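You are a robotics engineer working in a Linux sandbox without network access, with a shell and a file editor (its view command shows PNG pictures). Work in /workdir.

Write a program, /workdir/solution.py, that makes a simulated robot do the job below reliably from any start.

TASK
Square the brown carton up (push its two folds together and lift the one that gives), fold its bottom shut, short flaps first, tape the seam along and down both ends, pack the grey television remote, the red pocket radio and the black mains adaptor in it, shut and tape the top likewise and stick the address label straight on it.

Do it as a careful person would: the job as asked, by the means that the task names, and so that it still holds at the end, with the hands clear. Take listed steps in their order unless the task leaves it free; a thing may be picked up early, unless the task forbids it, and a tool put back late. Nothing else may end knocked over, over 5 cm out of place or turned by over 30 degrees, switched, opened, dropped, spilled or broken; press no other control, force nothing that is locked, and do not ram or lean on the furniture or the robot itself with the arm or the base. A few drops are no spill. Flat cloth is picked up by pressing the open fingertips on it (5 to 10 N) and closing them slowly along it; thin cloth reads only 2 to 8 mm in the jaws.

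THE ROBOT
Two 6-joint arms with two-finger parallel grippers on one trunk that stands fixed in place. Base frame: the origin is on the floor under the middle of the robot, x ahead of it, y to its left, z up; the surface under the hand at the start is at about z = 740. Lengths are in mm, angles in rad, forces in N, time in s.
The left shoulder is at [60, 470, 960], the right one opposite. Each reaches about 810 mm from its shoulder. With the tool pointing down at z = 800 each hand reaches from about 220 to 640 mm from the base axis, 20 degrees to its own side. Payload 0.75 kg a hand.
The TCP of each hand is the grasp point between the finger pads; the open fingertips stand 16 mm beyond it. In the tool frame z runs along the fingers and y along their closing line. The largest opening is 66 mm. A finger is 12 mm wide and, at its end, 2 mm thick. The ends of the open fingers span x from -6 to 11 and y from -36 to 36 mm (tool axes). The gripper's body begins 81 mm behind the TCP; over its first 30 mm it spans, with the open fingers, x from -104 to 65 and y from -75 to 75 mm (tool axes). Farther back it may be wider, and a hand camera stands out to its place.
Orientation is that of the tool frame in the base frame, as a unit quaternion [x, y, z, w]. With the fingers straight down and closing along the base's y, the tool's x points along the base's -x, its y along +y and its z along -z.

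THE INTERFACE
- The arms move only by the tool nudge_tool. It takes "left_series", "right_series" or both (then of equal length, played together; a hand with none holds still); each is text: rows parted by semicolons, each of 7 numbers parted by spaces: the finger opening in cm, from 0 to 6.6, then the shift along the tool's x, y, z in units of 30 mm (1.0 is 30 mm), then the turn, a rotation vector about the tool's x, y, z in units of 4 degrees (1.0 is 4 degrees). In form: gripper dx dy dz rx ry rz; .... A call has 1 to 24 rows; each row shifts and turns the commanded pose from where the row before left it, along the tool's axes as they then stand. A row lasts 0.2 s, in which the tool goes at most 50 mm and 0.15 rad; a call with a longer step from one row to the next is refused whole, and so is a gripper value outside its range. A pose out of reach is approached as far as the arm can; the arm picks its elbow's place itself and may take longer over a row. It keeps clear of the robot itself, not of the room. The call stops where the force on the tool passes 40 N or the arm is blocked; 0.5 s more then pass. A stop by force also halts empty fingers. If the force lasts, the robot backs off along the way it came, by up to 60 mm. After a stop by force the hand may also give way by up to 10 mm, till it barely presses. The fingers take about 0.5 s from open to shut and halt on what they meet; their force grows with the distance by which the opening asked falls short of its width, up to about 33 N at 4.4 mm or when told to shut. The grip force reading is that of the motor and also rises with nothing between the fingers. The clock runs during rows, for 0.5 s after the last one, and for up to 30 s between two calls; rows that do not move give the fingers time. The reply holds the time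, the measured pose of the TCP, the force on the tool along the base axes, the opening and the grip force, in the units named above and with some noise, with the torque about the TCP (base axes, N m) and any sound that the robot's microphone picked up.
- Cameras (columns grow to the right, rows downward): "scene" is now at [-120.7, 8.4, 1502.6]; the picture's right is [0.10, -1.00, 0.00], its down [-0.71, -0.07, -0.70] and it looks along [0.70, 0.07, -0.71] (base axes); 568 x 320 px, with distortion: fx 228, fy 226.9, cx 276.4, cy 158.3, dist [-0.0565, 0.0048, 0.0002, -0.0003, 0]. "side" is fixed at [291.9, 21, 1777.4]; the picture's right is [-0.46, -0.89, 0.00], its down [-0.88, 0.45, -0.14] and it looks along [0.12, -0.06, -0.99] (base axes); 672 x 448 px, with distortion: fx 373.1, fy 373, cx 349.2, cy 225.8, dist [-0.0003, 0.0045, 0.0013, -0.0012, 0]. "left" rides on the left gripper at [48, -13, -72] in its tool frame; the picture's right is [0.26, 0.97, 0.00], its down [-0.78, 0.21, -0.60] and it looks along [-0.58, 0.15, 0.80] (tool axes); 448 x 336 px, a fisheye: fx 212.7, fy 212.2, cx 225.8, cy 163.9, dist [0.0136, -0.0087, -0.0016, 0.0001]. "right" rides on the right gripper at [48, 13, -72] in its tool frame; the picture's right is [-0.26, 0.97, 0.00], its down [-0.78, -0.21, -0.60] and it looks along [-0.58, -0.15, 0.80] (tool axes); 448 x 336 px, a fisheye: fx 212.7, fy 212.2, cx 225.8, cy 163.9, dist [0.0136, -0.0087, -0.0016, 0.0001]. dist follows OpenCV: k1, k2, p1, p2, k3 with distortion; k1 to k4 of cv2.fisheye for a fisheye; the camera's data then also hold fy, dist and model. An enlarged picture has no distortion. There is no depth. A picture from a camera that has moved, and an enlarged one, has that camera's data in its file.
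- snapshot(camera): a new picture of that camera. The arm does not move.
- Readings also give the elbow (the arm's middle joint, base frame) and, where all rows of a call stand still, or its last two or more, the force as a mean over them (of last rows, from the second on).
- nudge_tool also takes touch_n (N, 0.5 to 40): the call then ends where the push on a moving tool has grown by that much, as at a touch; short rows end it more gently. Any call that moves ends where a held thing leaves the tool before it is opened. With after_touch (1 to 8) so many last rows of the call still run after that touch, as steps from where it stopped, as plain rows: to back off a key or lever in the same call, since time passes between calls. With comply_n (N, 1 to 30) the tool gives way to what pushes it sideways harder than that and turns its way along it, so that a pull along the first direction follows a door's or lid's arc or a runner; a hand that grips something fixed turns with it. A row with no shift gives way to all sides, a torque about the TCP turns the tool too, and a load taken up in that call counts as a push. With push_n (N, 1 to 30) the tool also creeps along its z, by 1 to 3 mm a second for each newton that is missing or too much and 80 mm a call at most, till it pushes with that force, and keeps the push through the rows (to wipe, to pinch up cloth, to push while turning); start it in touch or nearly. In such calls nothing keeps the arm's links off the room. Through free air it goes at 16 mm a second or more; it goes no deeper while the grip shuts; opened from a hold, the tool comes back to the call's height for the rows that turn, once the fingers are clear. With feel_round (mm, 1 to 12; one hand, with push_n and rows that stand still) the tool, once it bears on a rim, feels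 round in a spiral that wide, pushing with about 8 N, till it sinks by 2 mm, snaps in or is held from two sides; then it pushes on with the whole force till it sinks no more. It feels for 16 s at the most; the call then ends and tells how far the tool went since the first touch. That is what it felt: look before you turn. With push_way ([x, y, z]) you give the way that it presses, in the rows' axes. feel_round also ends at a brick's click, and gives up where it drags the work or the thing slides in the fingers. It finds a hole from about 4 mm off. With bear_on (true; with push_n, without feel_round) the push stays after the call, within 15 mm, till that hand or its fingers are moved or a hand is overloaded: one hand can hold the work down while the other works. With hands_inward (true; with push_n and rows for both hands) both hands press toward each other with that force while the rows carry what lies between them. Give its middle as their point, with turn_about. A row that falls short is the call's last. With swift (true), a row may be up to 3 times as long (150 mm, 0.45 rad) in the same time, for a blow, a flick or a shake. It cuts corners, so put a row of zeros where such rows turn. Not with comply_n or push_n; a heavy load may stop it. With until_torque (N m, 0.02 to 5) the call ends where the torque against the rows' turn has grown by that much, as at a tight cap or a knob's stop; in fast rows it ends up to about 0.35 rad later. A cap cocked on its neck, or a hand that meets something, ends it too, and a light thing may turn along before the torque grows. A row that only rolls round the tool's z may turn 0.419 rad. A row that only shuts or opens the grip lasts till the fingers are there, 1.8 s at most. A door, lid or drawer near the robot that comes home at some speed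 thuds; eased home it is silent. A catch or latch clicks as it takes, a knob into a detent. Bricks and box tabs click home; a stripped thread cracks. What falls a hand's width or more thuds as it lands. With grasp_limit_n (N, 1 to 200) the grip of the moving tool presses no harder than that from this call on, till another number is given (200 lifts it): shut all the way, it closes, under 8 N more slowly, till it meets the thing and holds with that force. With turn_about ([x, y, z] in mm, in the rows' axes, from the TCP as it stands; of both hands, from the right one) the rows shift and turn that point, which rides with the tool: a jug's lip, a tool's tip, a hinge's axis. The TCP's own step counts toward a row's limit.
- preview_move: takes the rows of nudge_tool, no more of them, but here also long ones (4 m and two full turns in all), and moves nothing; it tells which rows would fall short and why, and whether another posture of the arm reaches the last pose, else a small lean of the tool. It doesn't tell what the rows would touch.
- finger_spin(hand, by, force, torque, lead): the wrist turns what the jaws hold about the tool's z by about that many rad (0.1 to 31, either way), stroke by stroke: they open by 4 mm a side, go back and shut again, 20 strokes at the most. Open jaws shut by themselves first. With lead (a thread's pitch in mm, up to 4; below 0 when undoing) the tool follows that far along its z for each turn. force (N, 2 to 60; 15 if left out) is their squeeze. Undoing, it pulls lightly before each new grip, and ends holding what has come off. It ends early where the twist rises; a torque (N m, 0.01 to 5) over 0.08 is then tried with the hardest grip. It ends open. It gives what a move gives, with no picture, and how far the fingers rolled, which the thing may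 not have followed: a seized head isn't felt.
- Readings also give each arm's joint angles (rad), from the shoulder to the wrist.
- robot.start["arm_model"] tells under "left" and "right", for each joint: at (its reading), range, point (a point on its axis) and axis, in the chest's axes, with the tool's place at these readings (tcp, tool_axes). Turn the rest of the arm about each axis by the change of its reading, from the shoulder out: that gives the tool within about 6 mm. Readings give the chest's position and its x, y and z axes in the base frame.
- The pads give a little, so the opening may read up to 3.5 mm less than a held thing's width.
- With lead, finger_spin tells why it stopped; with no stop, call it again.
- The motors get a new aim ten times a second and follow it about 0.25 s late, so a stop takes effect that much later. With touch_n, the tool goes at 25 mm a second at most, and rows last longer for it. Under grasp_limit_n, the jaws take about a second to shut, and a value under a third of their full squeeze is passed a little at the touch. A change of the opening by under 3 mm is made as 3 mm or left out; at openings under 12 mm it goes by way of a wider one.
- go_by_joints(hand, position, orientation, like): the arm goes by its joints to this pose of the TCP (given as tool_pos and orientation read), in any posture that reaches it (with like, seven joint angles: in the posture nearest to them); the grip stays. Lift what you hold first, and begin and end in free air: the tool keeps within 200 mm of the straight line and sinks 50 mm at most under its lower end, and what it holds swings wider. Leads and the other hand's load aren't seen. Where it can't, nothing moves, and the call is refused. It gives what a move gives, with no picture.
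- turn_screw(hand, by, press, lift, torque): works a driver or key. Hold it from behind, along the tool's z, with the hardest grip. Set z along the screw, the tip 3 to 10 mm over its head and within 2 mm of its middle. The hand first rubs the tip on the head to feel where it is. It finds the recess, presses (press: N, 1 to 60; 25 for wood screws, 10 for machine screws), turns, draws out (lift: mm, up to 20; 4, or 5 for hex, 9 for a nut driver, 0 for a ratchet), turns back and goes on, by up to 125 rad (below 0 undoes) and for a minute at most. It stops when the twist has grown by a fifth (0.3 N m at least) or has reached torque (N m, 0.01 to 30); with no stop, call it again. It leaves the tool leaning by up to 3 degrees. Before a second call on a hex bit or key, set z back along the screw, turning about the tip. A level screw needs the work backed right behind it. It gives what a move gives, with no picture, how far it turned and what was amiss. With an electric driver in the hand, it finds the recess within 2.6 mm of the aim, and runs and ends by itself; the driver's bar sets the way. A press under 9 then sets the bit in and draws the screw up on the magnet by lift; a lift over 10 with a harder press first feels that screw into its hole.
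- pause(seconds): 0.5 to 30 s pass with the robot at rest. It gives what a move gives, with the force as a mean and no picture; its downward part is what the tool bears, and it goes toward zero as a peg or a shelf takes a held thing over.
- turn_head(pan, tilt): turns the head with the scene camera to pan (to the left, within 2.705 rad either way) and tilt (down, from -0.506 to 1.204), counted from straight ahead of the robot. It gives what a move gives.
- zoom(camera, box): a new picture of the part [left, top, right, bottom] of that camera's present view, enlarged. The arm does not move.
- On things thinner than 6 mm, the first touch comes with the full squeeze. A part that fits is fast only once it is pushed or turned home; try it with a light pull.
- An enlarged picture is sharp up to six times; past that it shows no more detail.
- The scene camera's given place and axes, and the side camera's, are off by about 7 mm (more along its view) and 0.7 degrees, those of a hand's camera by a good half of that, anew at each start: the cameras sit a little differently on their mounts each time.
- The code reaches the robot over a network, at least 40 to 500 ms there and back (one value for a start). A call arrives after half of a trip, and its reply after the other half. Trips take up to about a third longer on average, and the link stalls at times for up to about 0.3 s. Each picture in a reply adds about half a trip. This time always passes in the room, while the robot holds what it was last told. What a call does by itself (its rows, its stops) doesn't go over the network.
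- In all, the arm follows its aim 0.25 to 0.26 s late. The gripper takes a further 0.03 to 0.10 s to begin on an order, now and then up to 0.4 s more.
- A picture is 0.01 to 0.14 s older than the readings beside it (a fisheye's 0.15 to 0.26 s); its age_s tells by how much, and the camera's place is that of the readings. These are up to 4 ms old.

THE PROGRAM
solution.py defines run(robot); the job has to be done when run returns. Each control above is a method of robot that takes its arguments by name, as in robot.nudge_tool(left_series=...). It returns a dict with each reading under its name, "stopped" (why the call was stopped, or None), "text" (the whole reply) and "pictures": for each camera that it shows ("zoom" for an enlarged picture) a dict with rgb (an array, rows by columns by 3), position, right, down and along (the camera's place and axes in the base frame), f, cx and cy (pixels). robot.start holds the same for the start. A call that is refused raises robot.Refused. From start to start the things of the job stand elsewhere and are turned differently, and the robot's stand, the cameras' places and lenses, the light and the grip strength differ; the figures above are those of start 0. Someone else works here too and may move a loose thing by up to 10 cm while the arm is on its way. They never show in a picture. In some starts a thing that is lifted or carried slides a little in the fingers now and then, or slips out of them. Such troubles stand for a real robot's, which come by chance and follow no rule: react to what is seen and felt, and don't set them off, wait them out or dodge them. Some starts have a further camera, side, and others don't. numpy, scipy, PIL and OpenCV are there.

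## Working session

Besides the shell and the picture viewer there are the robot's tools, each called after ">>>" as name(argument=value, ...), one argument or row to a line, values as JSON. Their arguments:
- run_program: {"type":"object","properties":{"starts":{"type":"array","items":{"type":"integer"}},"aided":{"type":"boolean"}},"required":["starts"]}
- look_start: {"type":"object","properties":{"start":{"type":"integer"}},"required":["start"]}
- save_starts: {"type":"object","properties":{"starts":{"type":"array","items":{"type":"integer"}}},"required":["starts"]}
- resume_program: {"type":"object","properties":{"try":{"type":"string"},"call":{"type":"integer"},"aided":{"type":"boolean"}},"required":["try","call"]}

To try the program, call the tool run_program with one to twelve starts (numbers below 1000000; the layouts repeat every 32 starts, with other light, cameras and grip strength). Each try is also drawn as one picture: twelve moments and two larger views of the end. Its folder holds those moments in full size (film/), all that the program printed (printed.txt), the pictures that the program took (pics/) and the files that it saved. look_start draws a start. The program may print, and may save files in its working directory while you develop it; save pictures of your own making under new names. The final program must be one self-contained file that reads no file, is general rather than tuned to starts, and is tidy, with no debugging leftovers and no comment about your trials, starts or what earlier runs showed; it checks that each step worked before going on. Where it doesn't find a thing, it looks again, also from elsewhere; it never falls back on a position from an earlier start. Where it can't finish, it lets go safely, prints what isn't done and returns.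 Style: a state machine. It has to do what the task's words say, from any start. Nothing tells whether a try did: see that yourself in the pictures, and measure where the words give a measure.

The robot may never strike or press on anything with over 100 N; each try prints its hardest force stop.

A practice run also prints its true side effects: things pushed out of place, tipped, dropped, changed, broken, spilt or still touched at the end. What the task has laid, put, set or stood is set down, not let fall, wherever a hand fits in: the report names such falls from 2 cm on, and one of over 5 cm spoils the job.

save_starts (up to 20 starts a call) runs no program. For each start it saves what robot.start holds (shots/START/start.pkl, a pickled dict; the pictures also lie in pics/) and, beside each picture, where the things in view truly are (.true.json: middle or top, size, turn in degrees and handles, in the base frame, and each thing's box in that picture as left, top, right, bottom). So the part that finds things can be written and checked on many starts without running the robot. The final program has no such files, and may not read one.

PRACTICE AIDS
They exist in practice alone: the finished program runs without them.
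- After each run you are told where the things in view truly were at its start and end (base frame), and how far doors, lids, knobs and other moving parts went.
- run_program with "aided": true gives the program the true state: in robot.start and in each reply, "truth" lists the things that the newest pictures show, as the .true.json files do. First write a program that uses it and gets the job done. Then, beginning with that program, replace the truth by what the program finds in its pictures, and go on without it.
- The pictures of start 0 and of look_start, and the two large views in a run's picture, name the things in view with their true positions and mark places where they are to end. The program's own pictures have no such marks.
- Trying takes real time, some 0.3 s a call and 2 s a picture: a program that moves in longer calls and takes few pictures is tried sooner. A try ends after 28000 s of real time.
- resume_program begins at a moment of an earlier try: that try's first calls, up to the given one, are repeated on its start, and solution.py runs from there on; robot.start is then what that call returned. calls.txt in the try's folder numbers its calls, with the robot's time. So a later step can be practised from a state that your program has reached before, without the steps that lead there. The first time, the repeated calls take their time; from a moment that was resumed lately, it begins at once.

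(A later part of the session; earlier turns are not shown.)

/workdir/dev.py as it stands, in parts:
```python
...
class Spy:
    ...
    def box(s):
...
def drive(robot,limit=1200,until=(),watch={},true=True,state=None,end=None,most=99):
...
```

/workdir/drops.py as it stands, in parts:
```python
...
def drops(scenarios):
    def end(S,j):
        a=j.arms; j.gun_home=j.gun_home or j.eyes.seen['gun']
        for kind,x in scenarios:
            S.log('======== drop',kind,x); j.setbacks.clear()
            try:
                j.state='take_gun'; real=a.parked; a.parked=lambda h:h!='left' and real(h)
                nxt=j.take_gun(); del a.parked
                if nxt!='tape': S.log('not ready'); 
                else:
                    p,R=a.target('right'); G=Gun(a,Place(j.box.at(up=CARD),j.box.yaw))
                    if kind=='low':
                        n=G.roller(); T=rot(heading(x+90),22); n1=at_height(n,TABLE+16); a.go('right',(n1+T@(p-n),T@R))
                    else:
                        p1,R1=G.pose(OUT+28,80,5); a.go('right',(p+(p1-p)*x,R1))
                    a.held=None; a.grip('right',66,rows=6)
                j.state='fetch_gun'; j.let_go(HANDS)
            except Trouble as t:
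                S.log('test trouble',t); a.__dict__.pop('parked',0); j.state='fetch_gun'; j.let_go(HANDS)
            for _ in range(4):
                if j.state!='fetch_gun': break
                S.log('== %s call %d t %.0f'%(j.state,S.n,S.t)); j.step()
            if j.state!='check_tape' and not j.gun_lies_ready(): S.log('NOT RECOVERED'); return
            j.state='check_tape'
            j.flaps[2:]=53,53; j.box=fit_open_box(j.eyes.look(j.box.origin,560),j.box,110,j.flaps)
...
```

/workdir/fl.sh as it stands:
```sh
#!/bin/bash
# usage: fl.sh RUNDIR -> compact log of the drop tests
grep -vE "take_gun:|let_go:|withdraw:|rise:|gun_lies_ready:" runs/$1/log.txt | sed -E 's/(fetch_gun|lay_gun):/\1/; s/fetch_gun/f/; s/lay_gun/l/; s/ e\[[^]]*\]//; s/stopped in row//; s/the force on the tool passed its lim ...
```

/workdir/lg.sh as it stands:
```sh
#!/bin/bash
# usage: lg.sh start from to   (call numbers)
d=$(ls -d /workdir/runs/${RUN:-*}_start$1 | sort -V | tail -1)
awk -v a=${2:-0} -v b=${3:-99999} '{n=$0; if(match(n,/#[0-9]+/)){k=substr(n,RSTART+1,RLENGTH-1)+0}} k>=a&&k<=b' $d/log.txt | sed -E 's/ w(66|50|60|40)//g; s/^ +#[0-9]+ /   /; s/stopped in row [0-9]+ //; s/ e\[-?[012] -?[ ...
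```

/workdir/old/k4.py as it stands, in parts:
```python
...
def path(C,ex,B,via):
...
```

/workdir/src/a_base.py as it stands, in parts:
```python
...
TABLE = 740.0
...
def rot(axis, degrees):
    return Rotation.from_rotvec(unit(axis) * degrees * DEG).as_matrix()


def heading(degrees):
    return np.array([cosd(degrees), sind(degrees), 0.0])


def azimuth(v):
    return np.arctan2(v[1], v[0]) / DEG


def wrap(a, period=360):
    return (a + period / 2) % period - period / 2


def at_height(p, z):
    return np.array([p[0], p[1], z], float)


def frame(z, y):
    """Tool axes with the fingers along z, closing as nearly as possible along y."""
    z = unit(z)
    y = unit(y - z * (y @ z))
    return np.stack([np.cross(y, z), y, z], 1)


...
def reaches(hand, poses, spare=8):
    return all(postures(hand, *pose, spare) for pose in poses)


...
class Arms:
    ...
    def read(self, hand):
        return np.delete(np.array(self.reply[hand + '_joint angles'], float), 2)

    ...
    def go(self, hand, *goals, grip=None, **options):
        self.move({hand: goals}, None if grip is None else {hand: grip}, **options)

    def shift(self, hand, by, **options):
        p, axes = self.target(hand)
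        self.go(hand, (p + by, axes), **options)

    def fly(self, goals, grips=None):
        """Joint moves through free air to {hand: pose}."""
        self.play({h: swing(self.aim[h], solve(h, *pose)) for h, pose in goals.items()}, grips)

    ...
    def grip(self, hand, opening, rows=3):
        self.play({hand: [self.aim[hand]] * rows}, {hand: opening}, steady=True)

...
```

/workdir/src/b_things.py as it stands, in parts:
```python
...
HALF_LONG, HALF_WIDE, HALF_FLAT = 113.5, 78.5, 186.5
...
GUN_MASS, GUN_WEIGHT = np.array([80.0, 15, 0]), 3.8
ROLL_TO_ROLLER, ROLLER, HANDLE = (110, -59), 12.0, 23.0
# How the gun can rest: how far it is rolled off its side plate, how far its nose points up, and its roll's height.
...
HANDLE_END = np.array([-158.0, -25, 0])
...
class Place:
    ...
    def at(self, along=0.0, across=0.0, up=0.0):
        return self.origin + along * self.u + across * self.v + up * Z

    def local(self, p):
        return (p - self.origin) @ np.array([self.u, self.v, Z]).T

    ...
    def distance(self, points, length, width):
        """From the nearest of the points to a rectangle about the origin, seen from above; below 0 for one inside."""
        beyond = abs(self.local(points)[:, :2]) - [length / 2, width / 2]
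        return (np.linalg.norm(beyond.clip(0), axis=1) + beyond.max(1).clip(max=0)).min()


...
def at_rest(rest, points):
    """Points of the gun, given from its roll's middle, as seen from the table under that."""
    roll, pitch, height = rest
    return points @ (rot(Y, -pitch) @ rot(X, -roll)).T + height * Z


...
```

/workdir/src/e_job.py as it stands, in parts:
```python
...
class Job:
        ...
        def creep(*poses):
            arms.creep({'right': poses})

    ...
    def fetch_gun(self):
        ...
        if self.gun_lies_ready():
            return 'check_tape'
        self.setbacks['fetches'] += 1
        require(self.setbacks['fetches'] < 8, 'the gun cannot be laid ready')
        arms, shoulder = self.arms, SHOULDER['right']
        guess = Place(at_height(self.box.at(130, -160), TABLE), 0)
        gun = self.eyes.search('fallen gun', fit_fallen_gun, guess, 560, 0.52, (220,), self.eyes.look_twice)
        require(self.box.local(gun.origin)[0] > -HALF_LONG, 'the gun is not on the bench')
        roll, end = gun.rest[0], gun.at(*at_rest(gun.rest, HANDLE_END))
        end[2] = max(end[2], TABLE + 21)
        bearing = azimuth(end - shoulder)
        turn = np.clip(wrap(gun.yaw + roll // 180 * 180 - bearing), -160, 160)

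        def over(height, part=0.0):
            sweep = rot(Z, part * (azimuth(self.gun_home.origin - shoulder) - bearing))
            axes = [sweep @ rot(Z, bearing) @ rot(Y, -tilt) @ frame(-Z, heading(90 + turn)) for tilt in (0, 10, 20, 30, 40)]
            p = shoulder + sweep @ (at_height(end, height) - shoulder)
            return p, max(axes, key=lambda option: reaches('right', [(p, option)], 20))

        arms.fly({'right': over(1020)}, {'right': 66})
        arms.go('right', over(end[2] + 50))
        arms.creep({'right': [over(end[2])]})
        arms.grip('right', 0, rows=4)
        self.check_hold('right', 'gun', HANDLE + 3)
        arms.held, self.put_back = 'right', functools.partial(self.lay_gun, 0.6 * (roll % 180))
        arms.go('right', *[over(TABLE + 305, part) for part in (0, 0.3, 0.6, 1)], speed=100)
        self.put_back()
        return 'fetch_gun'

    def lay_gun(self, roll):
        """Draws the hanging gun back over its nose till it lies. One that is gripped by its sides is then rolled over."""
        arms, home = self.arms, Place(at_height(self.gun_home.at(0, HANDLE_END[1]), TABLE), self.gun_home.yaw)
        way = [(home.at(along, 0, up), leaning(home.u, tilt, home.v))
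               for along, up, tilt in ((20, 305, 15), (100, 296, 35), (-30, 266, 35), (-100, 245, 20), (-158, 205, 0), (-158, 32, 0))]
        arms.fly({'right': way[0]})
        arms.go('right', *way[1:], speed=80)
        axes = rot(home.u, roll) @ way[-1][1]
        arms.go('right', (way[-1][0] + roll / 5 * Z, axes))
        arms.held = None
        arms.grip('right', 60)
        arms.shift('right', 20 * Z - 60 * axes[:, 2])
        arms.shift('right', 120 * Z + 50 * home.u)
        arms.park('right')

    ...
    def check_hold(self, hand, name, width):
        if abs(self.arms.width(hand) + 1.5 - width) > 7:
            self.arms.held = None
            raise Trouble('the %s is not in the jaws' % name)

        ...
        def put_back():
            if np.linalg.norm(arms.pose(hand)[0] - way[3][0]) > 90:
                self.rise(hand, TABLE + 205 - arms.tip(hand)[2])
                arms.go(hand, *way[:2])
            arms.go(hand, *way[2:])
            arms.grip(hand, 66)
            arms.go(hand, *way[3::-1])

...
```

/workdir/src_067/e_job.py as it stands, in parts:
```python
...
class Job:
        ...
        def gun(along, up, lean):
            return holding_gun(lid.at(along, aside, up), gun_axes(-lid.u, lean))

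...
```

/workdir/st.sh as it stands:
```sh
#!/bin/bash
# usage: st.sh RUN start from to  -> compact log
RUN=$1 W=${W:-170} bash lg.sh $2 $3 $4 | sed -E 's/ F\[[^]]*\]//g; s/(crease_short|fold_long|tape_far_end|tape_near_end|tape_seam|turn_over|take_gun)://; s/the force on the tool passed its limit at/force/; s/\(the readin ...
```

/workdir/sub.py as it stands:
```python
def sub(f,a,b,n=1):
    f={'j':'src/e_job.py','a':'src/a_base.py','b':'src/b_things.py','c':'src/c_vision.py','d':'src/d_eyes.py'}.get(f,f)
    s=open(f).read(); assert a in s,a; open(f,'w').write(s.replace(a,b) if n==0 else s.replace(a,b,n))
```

>>> resume_program(
  try="084_start160",
  call=156,
  aided=true,
)

```text
start 160: the program ran to its end; ended at 582 s after 134 calls; force stops 0; side effects: none; picture: runs/086_start160/film.png
truly, at the start (base frame, mm): brown carton middle [375.0, -80.0, 742.0], turned -90.0 degrees; grey television remote middle [340.0, 175.0, 750.0], turned -90.0 degrees; brown carton inside top [335.0, -80.0, 818.0], turned -90.0 degrees; red pocket radio middle [320.0, 92.0, 754.0], turned -90.0 degrees; black mains adaptor middle [495.0, 130.0, 755.0], turned -90.0 degrees; address label middle [579.0, -50.0, 815.0], turned -90.0 degrees; brown carton left bottom flap middle [295.0, -45.0, 748.0], turned to 0.0 degrees (shut 90.0, open 0.0); brown carton front bottom flap middle [291.0, -80.0, 742.0], turned to 0.0 degrees (shut 90.0, open 0.0); brown carton left wall middle [375.0, -45.0, 748.0], turned to 2.0 degrees (shut 90.0, open 0.0); brown carton back wall middle [375.0, -230.0, 751.0], turned to 178.0 degrees (shut 90.0, open 0.0); brown carton back bottom flap middle [291.0, -230.0, 751.0], turned to 0.0 degrees (shut 90.0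, open 0.0); brown carton left top flap middle [455.0, -45.0, 748.0], turned to 0.0 degrees (shut 90.0, open 0.0); brown carton front top flap middle [459.0, -80.0, 742.0], turned to 0.0 degrees (shut 90.0, open 0.0); brown carton back top flap middle [459.0, -230.0, 751.0], turned to 0.0 degrees (shut 90.0, open 0.0); label feeder middle [605.0, -50.0, 777.0], turned -90.0 degrees; red t-shirt middle [691.0, 139.0, 772.0], its own corners (two of the hem, then the upper outer ends) [[687.0, 218.0, 741.0], [695.0, 146.0, 741.0], [593.0, 90.0, 741.0], [768.0, 194.0, 741.0]], the middle of its top edge [669.0, 56.0, 745.0], 20% lying open
truly, at the end (base frame, mm): brown carton middle [367.0, -102.0, 861.0], turned 170.0 degrees; grey television remote middle [340.0, 174.0, 750.0], turned -90.0 degrees; brown carton inside top [354.0, -178.0, 901.0], turned 170.0 degrees; red pocket radio middle [319.0, 95.0, 754.0], turned -90.0 degrees; black mains adaptor middle [495.0, 130.0, 755.0], turned -90.0 degrees; address label middle [579.0, -50.0, 815.0], turned -90.0 degrees; red tape gun middle [431.0, -440.0, 827.0], turned 165.0 degrees; brown carton back bottom flap middle [346.0, -223.0, 930.0], turned to 53.3 degrees (shut 90.0, open 0.0); brown carton back wall middle [341.0, -253.0, 861.0], turned to 90.0 degrees (shut 90.0, open 0.0); brown carton left bottom flap middle [427.0, -190.0, 903.0], turned to 89.6 degrees (shut 90.0, open 0.0); brown carton right bottom flap middle [282.0, -165.0, 905.0], turned to 87.3 degrees (shut 90.0, open 0.0); brown carton back top flap middle [341.0, -253.0, 778.0], turned to 1.2 degrees (shut 90.0, open 0.0); brown carton left wall middle [464.0, -197.0, 861.0], turned to 90.0 degrees (shut 90.0, open 0.0); brown carton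 front bottom flap middle [362.0, -132.0, 930.0], turned to 53.2 degrees (shut 90.0, open 0.0); brown carton right wall middle [244.0, -159.0, 861.0], turned to 90.0 degrees (shut 90.0, open 0.0); mug middle [70.0, -810.0, 847.0], turned 110.0 degrees
truly, parts that move: brown carton left bottom flap turns from 90 (shut) to 0 (open) degrees: 0 at the start, 0 to 90.2 on the way, 89.6 at the end; brown carton front bottom flap turns from 90 (shut) to 0 (open) degrees: 0 at the start, 0 to 90.3 on the way, 53.2 at the end; brown carton left wall turns from 90 (shut) to 0 (open) degrees: 2 at the start, 2 to 91.2 on the way, 90 at the end; brown carton back wall turns from 90 (shut) to 0 (open) degrees: 178 at the start, 88.8 to 178 on the way, 90 at the end; brown carton back bottom flap turns from 90 (shut) to 0 (open) degrees: 0 at the start, 0 to 90.3 on the way, 53.3 at the end; brown carton left top flap turns from 90 (shut) to 0 (open) degrees: 0 at the start, 0 to 0 on the way, -0 at the end; brown carton front top flap turns from 90 (shut) to 0 (open) degrees: 0 at the start, 0 to 1.8 on the way, 1.2 at the end; brown carton back top flap turns from 90 (shut) to 0 (open) degrees: 0 at the start, -1 to 1.2 on the way, 1.2 at the end
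```

```bash
cd /workdir; ./fl.sh 086_start160 | grep -v -E "f39[0-9] .*w66$|see gun" | sed -E 's/ F\[[^]]*\]//' | head -150
```

```text
resumed /workdir/state/085_start160_156.pkl
== take_gun call 156 t 305
======== drop low 0
#167 ? gun[-5 -10 -10] a0 b2 T-0.12 d0 |R[517 -419 934] w22
#168 ? |R[518 -420 933] w66
== f call 175 t 344
  #192 see fallen gun (4) [431 -441] y175 s0.70 rest(90, -51, 55) err[12 -11] 1.1
#194 f404 |R[511 -450 1003] w66
#195 f405 |R[511 -448 968] w66
#196 f406 |R[511 -447 919] w66
#197 f407 |R[511 -447 916] w36 || G[433 -437 827] y171 t90 h[481 -444 908]
  #197 >> f the gun is not in the jaws
== f call 202 t 402
  #219 see fallen gun (4) [431 -442] y-187 s0.70 rest(90, -51, 55) err[14 -11] 0.9
#221 f404 |R[512 -453 1005] w66
#222 f405 |R[511 -451 968] w66
#223 f406 |R[511 -451 918] w66
#224 f407 |R[512 -453 917] w35 || G[432 -438 827] y169 t90 h[481 -448 908]
  #224 >> f the gun is not in the jaws
== f call 229 t 461
  #246 see fallen gun (4) [431 -443] y170 s0.70 rest(90, -51, 55) err[13 -13] 1.1
#248 f404 |R[512 -458 1004] w66
#249 f405 |R[510 -458 968] w66
#250 f406 |R[511 -455 917] w66
#251 f407 |R[510 -454 916] w35 || G[432 -439 827] y168 t90 h[480 -449 908]
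  #251 >> f the gun is not in the jaws
== f call 256 t 518
  #273 see fallen gun (4) [431 -444] y169 s0.71 rest(90, -51, 55) err[14 -13] 0.5
#275 f404 |R[510 -463 1004] w66
#276 f405 |R[509 -462 968] w66
#277 f406 |R[510 -458 917] w66
#278 f407 |R[510 -459 916] w35 || G[431 -440 827] y165 t90 h[479 -452 908]
  #278 >> f the gun is not in the jaws
NOT RECOVERED
```

```bash
cd /workdir; python3 - <<'E'
from sub import sub
sub('j',"self.check_hold('right', 'gun', HANDLE + 3)","self.check_hold('right', 'gun', HANDLE_DEPTH if roll % 180 else HANDLE)")
sub('b',"ROLL_TO_ROLLER, ROLLER, HANDLE = (110, -59), 12.0, 23.0","ROLL_TO_ROLLER, ROLLER, HANDLE, HANDLE_DEPTH = (110, -59), 12.0, 23.0, 36.0")
sub('j',"        arms.grip('right', 60)\n        arms.shift('right', 20","        arms.grip('right', 64)\n        arms.shift('right', 20")
E
```

```text
(no output)
```

>>> resume_program(
  try="084_start160",
  call=156,
  aided=true,
)

```text
start 160: the program ran to its end; ended at 1140 s after 399 calls; force stops 0; side effects: none; picture: runs/087_start160/film.png
truly, at the start (base frame, mm): brown carton middle [375.0, -80.0, 742.0], turned -90.0 degrees; grey television remote middle [340.0, 175.0, 750.0], turned -90.0 degrees; brown carton inside top [335.0, -80.0, 818.0], turned -90.0 degrees; red pocket radio middle [320.0, 92.0, 754.0], turned -90.0 degrees; black mains adaptor middle [495.0, 130.0, 755.0], turned -90.0 degrees; address label middle [579.0, -50.0, 815.0], turned -90.0 degrees; brown carton left bottom flap middle [295.0, -45.0, 748.0], turned to 0.0 degrees (shut 90.0, open 0.0); brown carton front bottom flap middle [291.0, -80.0, 742.0], turned to 0.0 degrees (shut 90.0, open 0.0); brown carton left wall middle [375.0, -45.0,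 748.0], turned to 2.0 degrees (shut 90.0, open 0.0); brown carton back wall middle [375.0, -230.0, 751.0], turned to 178.0 degrees (shut 90.0, open 0.0); brown carton back bottom flap middle [291.0, -230.0, 751.0], turned to 0.0 degrees (shut 90.0, open 0.0); brown carton left top flap middle [455.0, -45.0, 748.0], turned to 0.0 degrees (shut 90.0, open 0.0); brown carton front top flap middle [459.0, -80.0, 742.0], turned to 0.0 degrees (shut 90.0, open 0.0); brown carton back top flap middle [459.0, -230.0, 751.0], turned to 0.0 degrees (shut 90.0, open 0.0); label feeder middle [605.0, -50.0, 777.0], turned -90.0 degrees; red t-shirt middle [691.0, 139.0, 772.0], its own corners (two of the hem, then the upper outer ends) [[687.0, 218.0, 741.0], [695.0, 146.0, 741.0], [593.0, 90.0, 741.0], [768.0, 194.0, 741.0]], the middle of its top edge [669.0, 56.0, 745.0], 20% lying open
truly, at the end (base frame, mm): brown carton middle [340.0, -8.0, 861.0], turned -175.0 degrees; grey television remote middle [340.0, 174.0, 750.0], turned -90.0 degrees; brown carton inside top [346.0, -84.0, 901.0], turned -175.0 degrees; red pocket radio middle [319.0, 95.0, 754.0], turned -90.0 degrees; black mains adaptor middle [495.0, 130.0, 755.0], turned -90.0 degrees; address label middle [579.0, -50.0, 815.0], turned -90.0 degrees; red tape gun middle [493.0, -366.0, 767.0], turned -75.0 degrees; brown carton back bottom flap middle [349.0, -131.0, 930.0], turned to 53.2 degrees (shut 90.0, open 0.0); brown carton back wall middle [352.0, -161.0, 861.0], turned to 90.3 degrees (shut 90.0, open 0.0); mug middle [70.0, -810.0, 847.0], turned 110.0 degrees
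truly, parts that move: brown carton left bottom flap turns from 90 (shut) to 0 (open) degrees: 0 at the start, 0 to 90.2 on the way, 89.4 at the end; brown carton front bottom flap turns from 90 (shut) to 0 (open) degrees: 0 at the start, 0 to 90.3 on the way, 52.9 at the end; brown carton left wall turns from 90 (shut) to 0 (open) degrees: 2 at the start, 2 to 91.2 on the way, 89.7 at the end; brown carton back wall turns from 90 (shut) to 0 (open) degrees: 178 at the start, 88.8 to 178 on the way, 90.3 at the end; brown carton back bottom flap turns from 90 (shut) to 0 (open) degrees: 0 at the start, 0 to 90.3 on the way, 53.2 at the end; brown carton left top flap turns from 90 (shut) to 0 (open) degrees: 0 at the start, 0 to 0 on the way, -0 at the end; brown carton front top flap turns from 90 (shut) to 0 (open) degrees: 0 at the start, 0 to 1.8 on the way, 1.4 at the end; brown carton back top flap turns from 90 (shut) to 0 (open) degrees: 0 at the start, -6.9 to 1.2 on the way, -1.6 at the end
```

```bash
cd /workdir; ./fl.sh 087_start160 | grep -v -E "f(39[0-9]|40[456]) .*w66$|see gun|^== f" | sed -E 's/ t(0|90) h/ h/' | head -150
```

```text
resumed /workdir/state/086_start160_156.pkl
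== take_gun call 156 t 305
======== drop low 0
#167 ? gun[-8 -10 -12] a0 b2 T-0.08 d0 |R[517 -419 935] F[-12 3 3] w22
#168 ? |R[518 -419 933] F[-5 2 2] w66
  #192 see fallen gun (4) [428 -439] y-181 s0.69 rest(90, -51, 55) err[10 -10] -0.2
#197 f407 |R[508 -440 917] F[-0 -0 4] w37 || G[432 -434 827] y175 h[481 -438 908]
#198 f410 |R[509 -441 1021] F[-3 -0 -12] w34 || G[501 -440 908] y165 h[495 -438 1003]
#200 l419 |R[470 -465 1020] F[17 -0 1] w34 || G[483 -458 910] y11 h[467 -461 1004]
#202 l420 |R[294 -499 755] F[1 -2 8] w34 || G[397 -475 791] y11 h[304 -493 775]
#203 l422 |R[292 -488 770] F[-7 6 3] w34 || G[402 -489 790] y-5 t37 h[307 -494 784]
#204 l424 |R[293 -488 770] F[-6 5 2] w64 || G[406 -507 771] y-10 t2 h[311 -507 774]
#205 l425 |R[300 -535 824] F[-0 3 -9] w64 || G[413 -506 769] y-8 h[318 -511 769]
#206 l426 |R[347 -524 945] F[-1 1 -8] w64
#207 l427 |R[328 -539 1054] F[0 -2 -5] w64
======== drop low 90
     #220 STOP  9 (right hand) left
test trouble the arm was  9 (right hand) left
#221 set_down:65 |R[440 -342 943] F[-3 2 -6] w0 || G[418 -255 769] y-160 h[500 -207 769]
  #246 see fallen gun (4) [395 -282] y-158 s0.62 rest(0, 0, 30) err[-11 -19] 1.6
#251 f407 |R[531 -201 751] F[-1 -1 5] w24 || G[418 -257 769] y-161 h[501 -210 769]
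#253 f410 |R[606 -437 1024] F[-27 -0 -16] w22 || G[550 -435 919] y155 t72 h[582 -431 1008]
#255 l419 |R[471 -466 1022] F[18 -0 1] w22 || G[506 -437 918] y11 t67 h[474 -461 1004]
#257 l420 |R[293 -501 756] F[2 -1 8] w22 || G[398 -459 770] y11 t1 h[309 -494 771]
#258 l422 |R[293 -501 755] F[3 -0 6] w22 || G[398 -459 770] y11 t1 h[309 -493 770]
#259 l424 |R[293 -501 754] F[3 -1 7] w64 || G[398 -459 769] y10 h[309 -493 769]
#260 l425 |R[293 -501 836] F[-0 0 -11] w64
#261 l426 |R[341 -493 955] F[1 -1 -8] w64
#262 l427 |R[328 -540 1054] F[1 0 -7] w64
======== drop low 180
#277 ? gun[-13 -5 -15] a1 b2 T0.12 d0 |R[358 -421 964] F[1 -0 1] w22 || in[344 -91 901] y6 sq88 bb53 fb53
#278 ? |R[358 -420 963] F[3 -1 1] w66
  #299 see fallen gun (4) [293 -376] y153 s0.64 rest(90, -51, 55) err[1 -14] 0.8
#304 f407 |R[367 -412 915] F[-4 0 2] w34 || G[302 -380 827] y150 h[345 -404 908]
     #305 STOP  6 (right hand) left
  #305 >> f the arm was  6 (right hand) left
#306 set_down:65 |R[367 -413 992] F[0 -0 -6] w0 || G[408 -449 789] y149 h[488 -496 772]
  #330 see fallen gun (4) [376 -432] y150 s0.71 rest(90, 21, 55) err[-22 -1] 0.8
#335 f407 |R[510 -511 744] F[0 0 5] w34 || G[406 -450 789] y147 h[485 -501 772]
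#336 f410 |R[514 -443 1025] F[-7 0 -13] w34 || G[459 -424 925] y159 h[488 -435 1015]
#338 l419 |R[471 -464 1022] F[18 0 1] w34 || G[506 -454 920] y11 h[475 -460 1010]
#340 l420 |R[292 -499 756] F[2 -1 8] w34 || G[397 -476 792] y11 h[304 -493 780]
#341 l422 |R[291 -488 771] F[-6 6 4] w34 || G[401 -489 791] y-4 t37 h[306 -497 787]
#342 l424 |R[292 -488 772] F[-5 5 4] w64 || G[406 -505 772] y-8 t3 h[311 -509 777]
#343 l425 |R[299 -536 827] F[-1 3 -8] w64 || G[412 -503 769] y-7 h[317 -509 769]
#344 l426 |R[348 -525 947] F[-1 0 -9] w64
#345 l427 |R[328 -538 1055] F[-0 -1 -5] w64
======== drop low 270
test trouble the right hand does not reach [ 439. -479. 1052.]
#358 set_down:65 |R[443 -422 1183] F[-0 -1 -12] w22 || G[447 -434 1126] y105 t93 h[431 -437 1220]
#359 return_gun:540 |R[440 -421 982] F[-9 4 3] w22 || G[446 -434 927] y93 t93 h[429 -437 1020]
#360 return_gun:541 |R[440 -422 967] F[-8 5 3] w22 || G[447 -435 911] y82 t93 h[429 -438 1005]
#361 return_gun:542 |R[352 -487 748] F[4 0 2] w22 || G[398 -458 769] y10 h[309 -492 770]
#362 return_gun:544 |R[353 -488 748] F[0 2 5] w66 || G[398 -459 769] y10 h[309 -492 769]
#363 return_gun:545 |R[353 -488 838] F[-1 -0 -8] w66
#364 return_gun:546 |R[328 -538 1055] F[0 -0 -7] w66
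======== drop high 0
#379 ? gun[-8 -11 -19] a-0 b2 T0.00 d0 |R[439 -420 1183] F[-12 5 -4] w22
     #380 heard: thud
#380 ? |R[438 -420 1186] F[-9 4 0] w66
  #401 see fallen gun (4) [476 -415] y-130 s0.74 rest(90, 21, 55) err[-12 -17] 1.7
#405 f407 |R[576 -296 743] F[-0 1 4] w34 || G[492 -379 789] y-133 h[556 -311 772]
#406 f410 |R[608 -435 1013] F[-15 0 -14] w34 || G[572 -462 911] y-136 t86 h[585 -445 1003]
#407 l419 |R[470 -482 1023] F[15 -9 -1] w41 || G[548 -508 950] y-16 h[485 -490 1019]
#409 l420 |R[293 -500 756] F[2 -1 7] w34 || G[416 -473 791] y11 h[324 -490 778]
#410 l422 |R[291 -489 771] F[-6 6 3] w34 || G[422 -488 791] y-5 t37 h[327 -494 786]
#411 l424 |R[292 -489 772] F[-5 5 3] w64 || G[423 -506 769] y-12 h[328 -504 769]
#412 l425 |R[298 -535 826] F[-1 2 -8] w64 || G[423 -506 769] y-12 h[328 -503 769]
#413 l426 |R[347 -526 947] F[-1 0 -8] w64
#414 l427 |R[327 -540 1055] F[-0 -2 -6] w64
======== drop high 0.4
#427 ? gun[-7 -11 -15] a-0 b2 T0.04 d0 |R[480 -272 1183] F[-16 -1 -5] w22 || in[344 -91 901] y6 sq88 bb53 fb53
     #428 heard: thud
#428 ? |R[482 -272 1188] F[-8 -1 -1] w66
  #452 see fallen gun (4) [536 -305] y-164 s0.70 rest(90, -24, 55) err[-12 -4] -1.4
#457 f407 |R[671 -266 867] F[-27 -8 2] w39 || G[560 -295 818] y-165 h[633 -276 877]
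#458 f410 |R[706 -427 1018] F[-2 1 -8] w34 || G[638 -397 926] y153 t99 h[670 -418 1013]
     #460 STOP  12 (right hand) left
  #460 >> f the arm was  12 (right hand) left
#461 set_down:65 |R[469 -465 1030] F[9 0 -0] w0 || G[493 -366 767] y-75 t176 h[486 -271 761]
  #486 see fallen gun (4) [503 -408] y-77 s0.60 rest(180, 0, 27) err[-14 -15] -2.1
#490 f407 |R[508 -235 791] F[-8 -5 34] w0
  #490 >> f the gun is not in the jaws
  #513 see fallen gun (4) [503 -407] y-77 s0.60 rest(180, 0, 27) err[-14 -14] -2.1
#517 f407 |R[509 -234 791] F[-6 -4 35] w0
  #517 >> f the gun is not in the jaws
  #540 see fallen gun (4) [503 -408] y-77 s0.60 rest(180, 0, 27) err[-14 -15] -2.0
#544 f407 |R[507 -233 791] F[-17 -8 34] w0
  #544 >> f the gun is not in the jaws
NOT RECOVERED
```

```bash
cd /workdir; python3 - <<'E'
from sub import sub
s=open('src/e_job.py').read()
a=s.index("        roll, end = gun.rest[0]"); b=s.index("    def lay_gun")
s=s[:a]+'''        roll, end = gun.rest[0], gun.at(*at_rest(gun.rest, HANDLE_END))
        end[2] = max(end[2], TABLE + 21)
        bearing = azimuth(end - shoulder)
        turn = np.clip(wrap(gun.yaw + roll // 180 * 180 - bearing), -160, 160)
        room = self.box.distance(end[None], 2 * HALF_LONG, 2 * HALF_WIDE)
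        aside = rot(np.cross(Z, end - self.box.at(np.clip(self.box.local(end)[0], -60, 60))), np.clip(62 - room / 2, 0, 35))

        def over(p, lean=np.eye(3)):
            """The fingers point down, but for the lean and for what the arm's reach asks."""
            axes = [lean @ rot(Z, azimuth(p - shoulder)) @ rot(Y, -tilt) @ frame(-Z, heading(90 + turn)) for tilt in range(0, 51, 10)]
            return p, max(axes, key=lambda option: reaches('right', [(p, option)], 20))

        top = at_height(end, TABLE + 325)
        sweep = azimuth(self.gun_home.origin - shoulder) - bearing
        way = [shoulder + rot(Z, part * sweep) @ (top - shoulder) for part in (0, 0.3, 0.6)] + [at_height(self.gun_home.origin, top[2])]
        arms.fly({'right': over(at_height(end, 1020))}, {'right': 66})
        arms.go('right', over(end + 50 * aside @ Z, aside))
        arms.creep({'right': [over(end, aside)]})
        arms.grip('right', 0, rows=4)
        self.check_hold('right', 'gun', HANDLE_DEPTH if roll % 180 else HANDLE)
        arms.held, self.put_back = 'right', functools.partial(self.lay_gun, 0.6 * (roll % 180))
        arms.go('right', *map(over, way), speed=100)
        self.put_back()
        return 'fetch_gun'

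'''+s[b:]
s=s.replace("((20, 305, 15), (100, 296, 35)","((0, 325, 0), (100, 296, 35)")
open('src/e_job.py','w').write(s)
s=open('drops.py').read()
s=s.replace("n1=at_height(n,TABLE+16);","n1=at_height(n,TABLE+16)+[30,60,0]*np.array(x==270);")
open('drops.py','w').write(s)
E
cat > solution.py <<'E'
import sys; sys.path.insert(0,'/workdir')
from drops import *
def run(robot):
    drive(robot,1500,until=('take_gun',),end=drops([('low',270),('high',.55),('high',.9)]))
E
grep -n "^== take_gun" runs/084_start16[1367]/log.txt
```

```text
runs/084_start161/log.txt:122:== take_gun call 150 t 283
runs/084_start161/log.txt:453:== take_gun call 462 t 804
runs/084_start163/log.txt:122:== take_gun call 150 t 297
runs/084_start163/log.txt:412:== take_gun call 425 t 794
runs/084_start166/log.txt:120:== take_gun call 147 t 315
runs/084_start166/log.txt:444:== take_gun call 453 t 896
runs/084_start167/log.txt:134:== take_gun call 159 t 317
runs/084_start167/log.txt:438:== take_gun call 446 t 837
```

>>> resume_program(
  try="084_start160",
  call=156,
  aided=true,
)

```text
start 160: the program ran to its end; ended at 736 s after 207 calls; force stops 3, the hardest at 57 N; side effects: none; picture: runs/088_start160/film.png
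truly, at the start (base frame, mm): brown carton middle [375.0, -80.0, 742.0], turned -90.0 degrees; grey television remote middle [340.0, 175.0, 750.0], turned -90.0 degrees; brown carton inside top [335.0, -80.0, 818.0], turned -90.0 degrees; red pocket radio middle [320.0, 92.0, 754.0], turned -90.0 degrees; black mains adaptor middle [495.0, 130.0, 755.0], turned -90.0 degrees; address label middle [579.0, -50.0, 815.0], turned -90.0 degrees; brown carton left bottom flap middle [295.0, -45.0, 748.0], turned to 0.0 degrees (shut 90.0, open 0.0); brown carton front bottom flap middle [291.0, -80.0, 742.0], turned to 0.0 degrees (shut 90.0, open 0.0); brown carton left wall middle [375.0, -45.0, 748.0], turned to 2.0 degrees (shut 90.0, open 0.0); brown carton back wall middle [375.0, -230.0, 751.0], turned to 178.0 degrees (shut 90.0, open 0.0); brown carton back bottom flap middle [291.0, -230.0, 751.0], turned to 0.0 degrees (shut 90.0, open 0.0); brown carton left top flap middle [455.0, -45.0, 748.0], turned to 0.0 degrees (shut 90.0, open 0.0); brown carton front top flap middle [459.0, -80.0, 742.0], turned to 0.0 degrees (shut 90.0, open 0.0); brown carton back top flap middle [459.0, -230.0, 751.0], turned to 0.0 degrees (shut 90.0, open 0.0); label feeder middle [605.0, -50.0, 777.0], turned -90.0 degrees; red t-shirt middle [691.0, 139.0, 772.0], its own corners (two of the hem, then the upper outer ends) [[687.0, 218.0, 741.0], [695.0, 146.0, 741.0], [593.0, 90.0, 741.0], [768.0, 194.0, 741.0]], the middle of its top edge [669.0, 56.0, 745.0], 20% lying open
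truly, at the end (base frame, mm): brown carton middle [330.0, -60.0, 861.0], turned 162.0 degrees; grey television remote middle [340.0, 174.0, 750.0], turned -90.0 degrees; brown carton inside top [306.0, -133.0, 901.0], turned 162.0 degrees; red pocket radio middle [319.0, 95.0, 754.0], turned -90.0 degrees; black mains adaptor middle [495.0, 130.0, 755.0], turned -90.0 degrees; address label middle [579.0, -50.0, 815.0], turned -90.0 degrees; red tape gun middle [382.0, -461.0, 769.0], turned 11.0 degrees; brown carton back bottom flap middle [295.0, -178.0, 930.0], turned to 53.0 degrees (shut 90.0, open 0.0); brown carton back wall middle [285.0, -207.0, 861.0], turned to 88.8 degrees (shut 90.0, open 0.0); brown carton left bottom flap middle [377.0, -157.0, 904.0], turned to 89.4 degrees (shut 90.0, open 0.0); brown carton left wall middle [414.0, -168.0, 861.0], turned to 91.2 degrees (shut 90.0, open 0.0); mug middle [70.0, -810.0, 847.0], turned 110.0 degrees; brown carton back top flap middle [285.0, -207.0, 778.0], turned to 0.2 degrees (shut 90.0, open 0.0)
truly, parts that move: brown carton left bottom flap turns from 90 (shut) to 0 (open) degrees: 0 at the start, 0 to 90 on the way, 89.4 at the end; brown carton front bottom flap turns from 90 (shut) to 0 (open) degrees: 0 at the start, 0 to 90.3 on the way, 52.9 at the end; brown carton left wall turns from 90 (shut) to 0 (open) degrees: 2 at the start, 2 to 91.2 on the way, 91.2 at the end; brown carton back wall turns from 90 (shut) to 0 (open) degrees: 178 at the start, 88.8 to 178 on the way, 88.8 at the end; brown carton back bottom flap turns from 90 (shut) to 0 (open) degrees: 0 at the start, 0 to 90.3 on the way, 53 at the end; brown carton left top flap turns from 90 (shut) to 0 (open) degrees: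 0 at the start, -1 to 0 on the way, -1 at the end; brown carton front top flap turns from 90 (shut) to 0 (open) degrees: 0 at the start, 0 to 1.8 on the way, 1.4 at the end; brown carton back top flap turns from 90 (shut) to 0 (open) degrees: 0 at the start, -1 to 1.1 on the way, 0.2 at the end
```

```bash
cd /workdir; ./fl.sh 088_start160 | grep -v -E "f(39[0-9]|4[01][0-9]) .*w66$|l43[0-9].* w64$|see gun|^== f" | sed -E 's/ t(0|90) h/ h/' | head -150
```

```text
resumed /workdir/state/087_start160_156.pkl
== take_gun call 156 t 305
======== drop low 270
test trouble the right hand does not reach [ 458. -447. 1037.]
#167 set_down:65 |R[443 -422 1181] F[0 -0 -12] w22 || G[446 -434 1122] y114 t92 h[431 -436 1215]
#169 return_gun:539 |L[330 400 1059] F[12 -3 5] w66 || G[447 -434 1123] y107 t92 h[431 -436 1217]
#171 return_gun:544 |R[440 -422 981] F[-9 5 2] w22 || G[446 -436 923] y99 t92 h[429 -438 1017]
#172 return_gun:545 |R[442 -422 966] F[-10 3 4] w22 || G[448 -436 909] y81 t92 h[430 -438 1002]
#173 return_gun:546 |R[353 -485 748] F[3 1 4] w22 || G[401 -456 769] y10 h[313 -489 770]
#174 return_gun:548 |R[352 -486 747] F[-0 0 4] w66 || G[402 -456 769] y10 h[313 -490 769]
#175 return_gun:549 |R[355 -487 837] F[0 0 -7] w66
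#176 return_gun:550 |R[329 -538 1054] F[1 1 -7] w66
======== drop high 0.55
#191 ? gun[-4 -12 -10] a-0 b-2 T0.09 d0 |R[509 -296 1184] F[-15 0 -5] w22
     #192 heard: thud
#192 ? |R[511 -295 1187] F[-9 -1 -3] w66 || in[313 -158 901] y-26 sq88 bb53 fb53 rb88
#216 f391 |R[293 -406 1014] F[10 2 4] w66 || in[313 -158 901] y-26 sq88 bb53 fb53 rb88
#218 f391 |R[327 -539 1053] F[-10 4 -8] w66 || G[619 -381 823] y-116 t128 h[662 -321 883]
  #218 see fallen gun (5)
  #218 >> f the fallen gun is not to be seen
  #237 see fallen gun (4) [639 -424] y-111 s0.57 rest(90, -33, 55) err[17 -18] 5.2
#240 f410 |R[689 -303 901] F[0 1 15] w66 || G[617 -380 822] y-116 t125 h[661 -316 877]
#241 f411 |R[683 -295 901] F[-18 0 15] w23 || G[621 -374 829] y-120 t129 h[670 -314 884]
  #241 >> f the gun is not in the jaws
  #262 see fallen gun (4) [645 -397] y-116 s0.55 rest(90, -33, 55) err[26 -3] 3.0
#265 f410 |R[705 -279 913] F[-3 2 20] w66 || G[608 -373 820] y-121 t129 h[659 -312 873]
     #266 STOP  1 (right hand):  57 N (the reading
#267 f411 |R[694 -265 912] F[-24 1 20] w6 || G[608 -359 819] y-125 t134 h[662 -304 874]
  #267 >> f the gun is not in the jaws
     #270 STOP  3 (right hand):  40 N (the reading
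     #271 STOP  3 (right hand):  40 N (the reading
  #294 see fallen gun (4) [544 -378] y-91 s0.54 rest(180, 0, 27) err[-15 -11] -2.4
#298 f411 |R[573 -220 749] F[0 -0 5] w22 || G[545 -339 767] y-92 t176 h[566 -247 761]
#300 f414 |R[443 -446 1044] F[17 2 0] w22 || G[391 -493 950] y-114 t119 h[426 -458 1031]
#301 l423 |R[447 -472 1046] F[-11 1 -8] w22 || G[375 -464 950] y-168 t118 h[422 -472 1033]
#303 l424 |R[292 -500 758] F[2 -1 13] w22 || G[390 -460 771] y11 t2 h[301 -494 767]
#304 l426 |R[292 -500 757] F[1 -2 13] w22 || G[389 -460 771] y11 t3 h[301 -494 766]
#305 l428 |R[291 -500 755] F[0 -1 5] w64 || G[388 -460 769] y11 h[300 -495 769]
#306 l429 |R[293 -500 835] F[-0 -1 -9] w64
======== drop high 0.9
#321 ? gun[-8 -9 -10] a1 b3 T0.10 d0 |R[501 -246 1182] F[3 -0 -12] w22 || in[313 -158 901] y-26 sq88 bb53 fb53 rb88
#322 ? |R[500 -248 1191] F[4 -0 -6] w66 || in[306 -133 901] y-18 sq91 bb53 fb53 rb88
  #347 see fallen gun (4) [512 -428] y-98 s0.61 rest(180, 0, 27) err[-15 -13] -2.5
#351 f411 |R[556 -273 749] F[-2 0 4] w22 || G[515 -387 767] y-98 t176 h[545 -297 761]
#353 f414 |R[442 -446 1044] F[18 1 0] w22 || G[391 -484 948] y-117 t115 h[425 -456 1033]
#354 l423 |R[445 -471 1046] F[-14 1 -10] w22 || G[377 -462 950] y-169 t115 h[420 -471 1035]
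#356 l424 |R[290 -501 757] F[0 -2 12] w22 || G[385 -461 772] y11 t5 h[297 -495 765]
#357 l426 |R[290 -501 757] F[-0 -1 14] w22 || G[385 -461 772] y11 t5 h[297 -495 764]
#358 l428 |R[289 -501 755] F[4 -0 6] w64 || G[382 -461 769] y11 h[294 -496 769]
#359 l429 |R[290 -502 836] F[-2 -0 -10] w64
```

```bash
cd /workdir; DROOP=8 python3 dry.py $(seq 0 28) | grep -E '!|cannot|tilt0|no room|Error' | head; cat dry.py | head -60
```

```text
"""Kinematic dry run of the job with ideal arms, for each layout."""
from dev import *
import json
Arms.play=sys.modules['dev']._play
class R:
    class Refused(Exception): pass
    def __init__(s,n):
        s.start=pickle.load(open('shots/%d/start.pkl'%n,'rb')); s.t=0
class DryArms(Arms):
    def play(s,paths,grips=None,**k):
        for h,p in paths.items(): s.aim[h]=p[-1]; s.sent[h]=p[-1]
        s.opening.update(grips or {}); s.robot.t+=.2*max(map(len,paths.values()))+.9; return True
    def read(s,h): return s.aim[h] if h in s.aim else PARK[h]
    def call(s,*a,**k): return {}
    def width(s,h): return s.w
class DryEyes:
    def __init__(s,arms): s.arms=arms; s.seen={}
    def calibrate(s): pass
    def find(s,name):
        if name not in s.seen:
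            s.T.setdefault('red tape gun',{'centre':np.array(s.T['address label']['centre'])+[-174,-410,-46],'yaw':10}); s.seen[name]=true_place(s.T,name)[1]
        return s.seen[name]
    def confirm(s,name,hand): return s.seen[name]
    def shifted(s,*a): return False
    def look(s,*a): return s
    def snapshot(s,*a): return s
    def taped(s,*a): return 1
    glance=RealEyes.glance
    def search(s,name,fit,guess,*a):
        if name=='opened carton': return Place(guess.origin,guess.yaw,lean=0)
        if name=='shut carton': s.look_twice(guess.origin,400)
        p=s.job.on_site(); p.flaps=s.job.flaps; return p
    look_twice=RealEyes.look_twice
Job.sight_roller=lambda *a:1; NS['flap_raised']=lambda *a:0; NS['fit_open_box']=lambda v,g,*a:Place(g.origin,g.yaw,score=0)
_pl=Gun.plan
def pl(s,*a): _pl(s,*a); s.righting<6 and out.append('right%d'%s.righting)
Gun.plan=pl
Shape.locate=lambda s,v,p,*a:Place(p.origin,p.yaw,score=1); NS['print']=lambda *a:None
_sl=Job.slide
def sl(s,flat,goal): _sl(s,flat,goal); out.append('slide%s y%.0f>%.0f'%(f0((goal.origin-flat.origin)[:2]),flat.yaw,goal.yaw))
Job.slide=sl
NS['require']=lambda *a:None; Gun.bearing=lambda s,l,n: 6 if n[2] else 1.9+abs(s.twist)/6
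_gi2=Gun.__init__
def gi2(s,*a): _gi2(s,*a); s.droop=float(os.environ.get('DROOP',0))
Gun.__init__=gi2
_po=Job.shift_item
def po(s,hand,name,item,grip,relay=None): _po(s,hand,name,item,grip,relay); out.append('relay %s%s'%(name[:3],f0(grip) if hand=='left' else 'R'))
Job.shift_item=po; Job.check_hold=lambda *a:None
NS['Arms']=DryArms; NS['Eyes']=DryEyes
L=pickle.load(open('layouts.pkl','rb'))
for n in map(int,sys.argv[1:]):
    r=R(n); j=Job(r); j.eyes.job=j; j.eyes.T={}
    j.eyes.T=L[n]
    out=[]
    for st,up in [('survey',0),('arrange',0),('arrange',0),('square',0),('stand',0),('fold_short',0),('fold_long',0),('check_lid',0),('take_gun',0),('tape',0),('return_gun',0),('check_tape',0),('turn_over',0),('spread',1),*[('pack',1)]*8,('fold_short',1),('fold_long',1),('check_lid',1),('take_gun',1),('tape',1),('return_gun',1),('check_tape',1),('take_label',1),('stick_label',1),('press_label',1)]:
        j.upright=bool(up)
        if st=='spread': j.flaps=[0,0,0,0]
        if st=='square': out.append('tilt%d'%j.tilt)
        try: getattr(j,st)()
        except Trouble as e:
```

```bash
cd /workdir; W=120 ./st.sh 084 171 478 512 | cut -c1-100; grep -E "tape_seam|bear" runs/084_start173/log.txt | tail -16 | cut -c1-90
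```

```text
   >> roller [0. 1. 0.] 0.88
#479 423 |R[145 -4 -42] e[-2 -1 -7] w22
#480 424 |R[138 1 -48] w22
#481 425 |R[127 0 -53] e[2 1 -5] w22
#482 425 |R[122 -0 -52] e[3 0 -5] w22
#483 425 |R[121 -0 -52] e[4 -1 -3] w22
#484 425 |R[121 0 -51] e[5 -1 -3] w22
#485 428 |R[124 2 -48] w22
#486 428 |R[134 2 -51] e[5 -0 -1] w22
   heard: rip
#487 428 |R[137 1 -50] e[6 -3 -0] w22
#488 428 |R[138 0 -50] e[6 -2 0] w23
#489 428 |R[139 -1 -50] e[6 -3 0] w23
   heard: rip
#490 428 |R[138 -1 -42] e[6 -3 -3] w23
#491 428 |R[137 -2 -30] e[6 -3 -4] w23
#492 428 |R[138 -2 -30] e[6 -3 -4] w24
   heard: rip
#493 428 |R[138 -2 -19] e[6 -3 -4] w24
#494 430 |R[116 -0 28] e[2 2 -5] w22
   >> roller [7. 4. 0.] 0.86
#496 437 |R[100 -1 30] w22
   heard: rip
#497 438 |R[99 1 13] e[2 -0 8] w22
#498 438 |R[99 1 12] e[2 -1 10] w22
   heard: rip
#499 443 |R[57 3 12] e[5 -1 10] w22
   heard: rip
#500 444 |R[38 3 13] e[4 -1 11] w22
#501 446 |L[291 -172 881] e[-3 0 -5]
#502 447 |L[386 -132 852] w20
#503 448 |L[387 -133 842] w20
#504 449 |L[387 -134 841] w20
   heard: rip, rip
#505 450 |R[-7 9 13] e[2 -1 11] w22
#506 451 |R[-45 14 11] e[5 1 7] w22
#507 452 |R[-94 14 10] e[4 1 7] w22
#508 454 |R[-104 15 10] e[4 2 7] w22
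   heard: snap
#509 456 |R[-139 11 -10] e[1 3 1] w22
#510 460 |R[-133 8 -8] w22
#511 462 |R[-127 8 -10] e[-4 -1 -1] w22
#512 462 |R[-132 9 -15] e[-5 -1 -1] w22
#484 tape_seam:437 |R[98 -3 27] e[-2 0 -0] F[3 1 2] w22
#485 tape_seam:438 |R[98 -0 12] e[-0 -3 7] F[-1 1 6] w22
#486 tape_seam:438 |R[98 0 11] e[-0 -3 10] F[-1 1 7] w22
#487 tape_seam:443 |R[55 -0 11] e[0 -2 9] F[14 1 -5] w22
#488 tape_seam:443 |R[54 0 11] e[-0 -2 11] F[7 -0 2] w22
#489 tape_seam:443 |R[54 1 10] e[0 -3 12] F[5 -0 10] w22
#490 tape_seam:444 |R[33 1 9] e[-0 -2 11] F[12 1 -4] w22
#491 tape_seam:446 |L[317 -175 882] e[-1 -0 -4] F[5 -11 -6] w60
#492 tape_seam:447 |L[409 -137 850] e[-1 -0 -3] F[3 -4 6] w20
#493 tape_seam:448 |L[410 -136 842] e[0 1 1] F[3 -5 6] w20
#494 tape_seam:449 |L[410 -135 841] e[-0 1 -2] F[2 -5 18] w20
#495 tape_seam:450 |R[-6 8 11] e[0 -3 13] F[11 2 -2] w22
#496 tape_seam:451 |R[-46 9 8] e[0 -2 7] F[10 4 -8] w22
#497 tape_seam:452 |R[-94 10 9] e[-1 -2 8] F[8 6 -9] w22
#498 tape_seam:454 |R[-104 10 9] e[1 -2 9] F[8 6 -8] w22
#499 tape_seam:456 |R[-137 6 -9] e[1 -1 2] F[0 -8 7] w22
```

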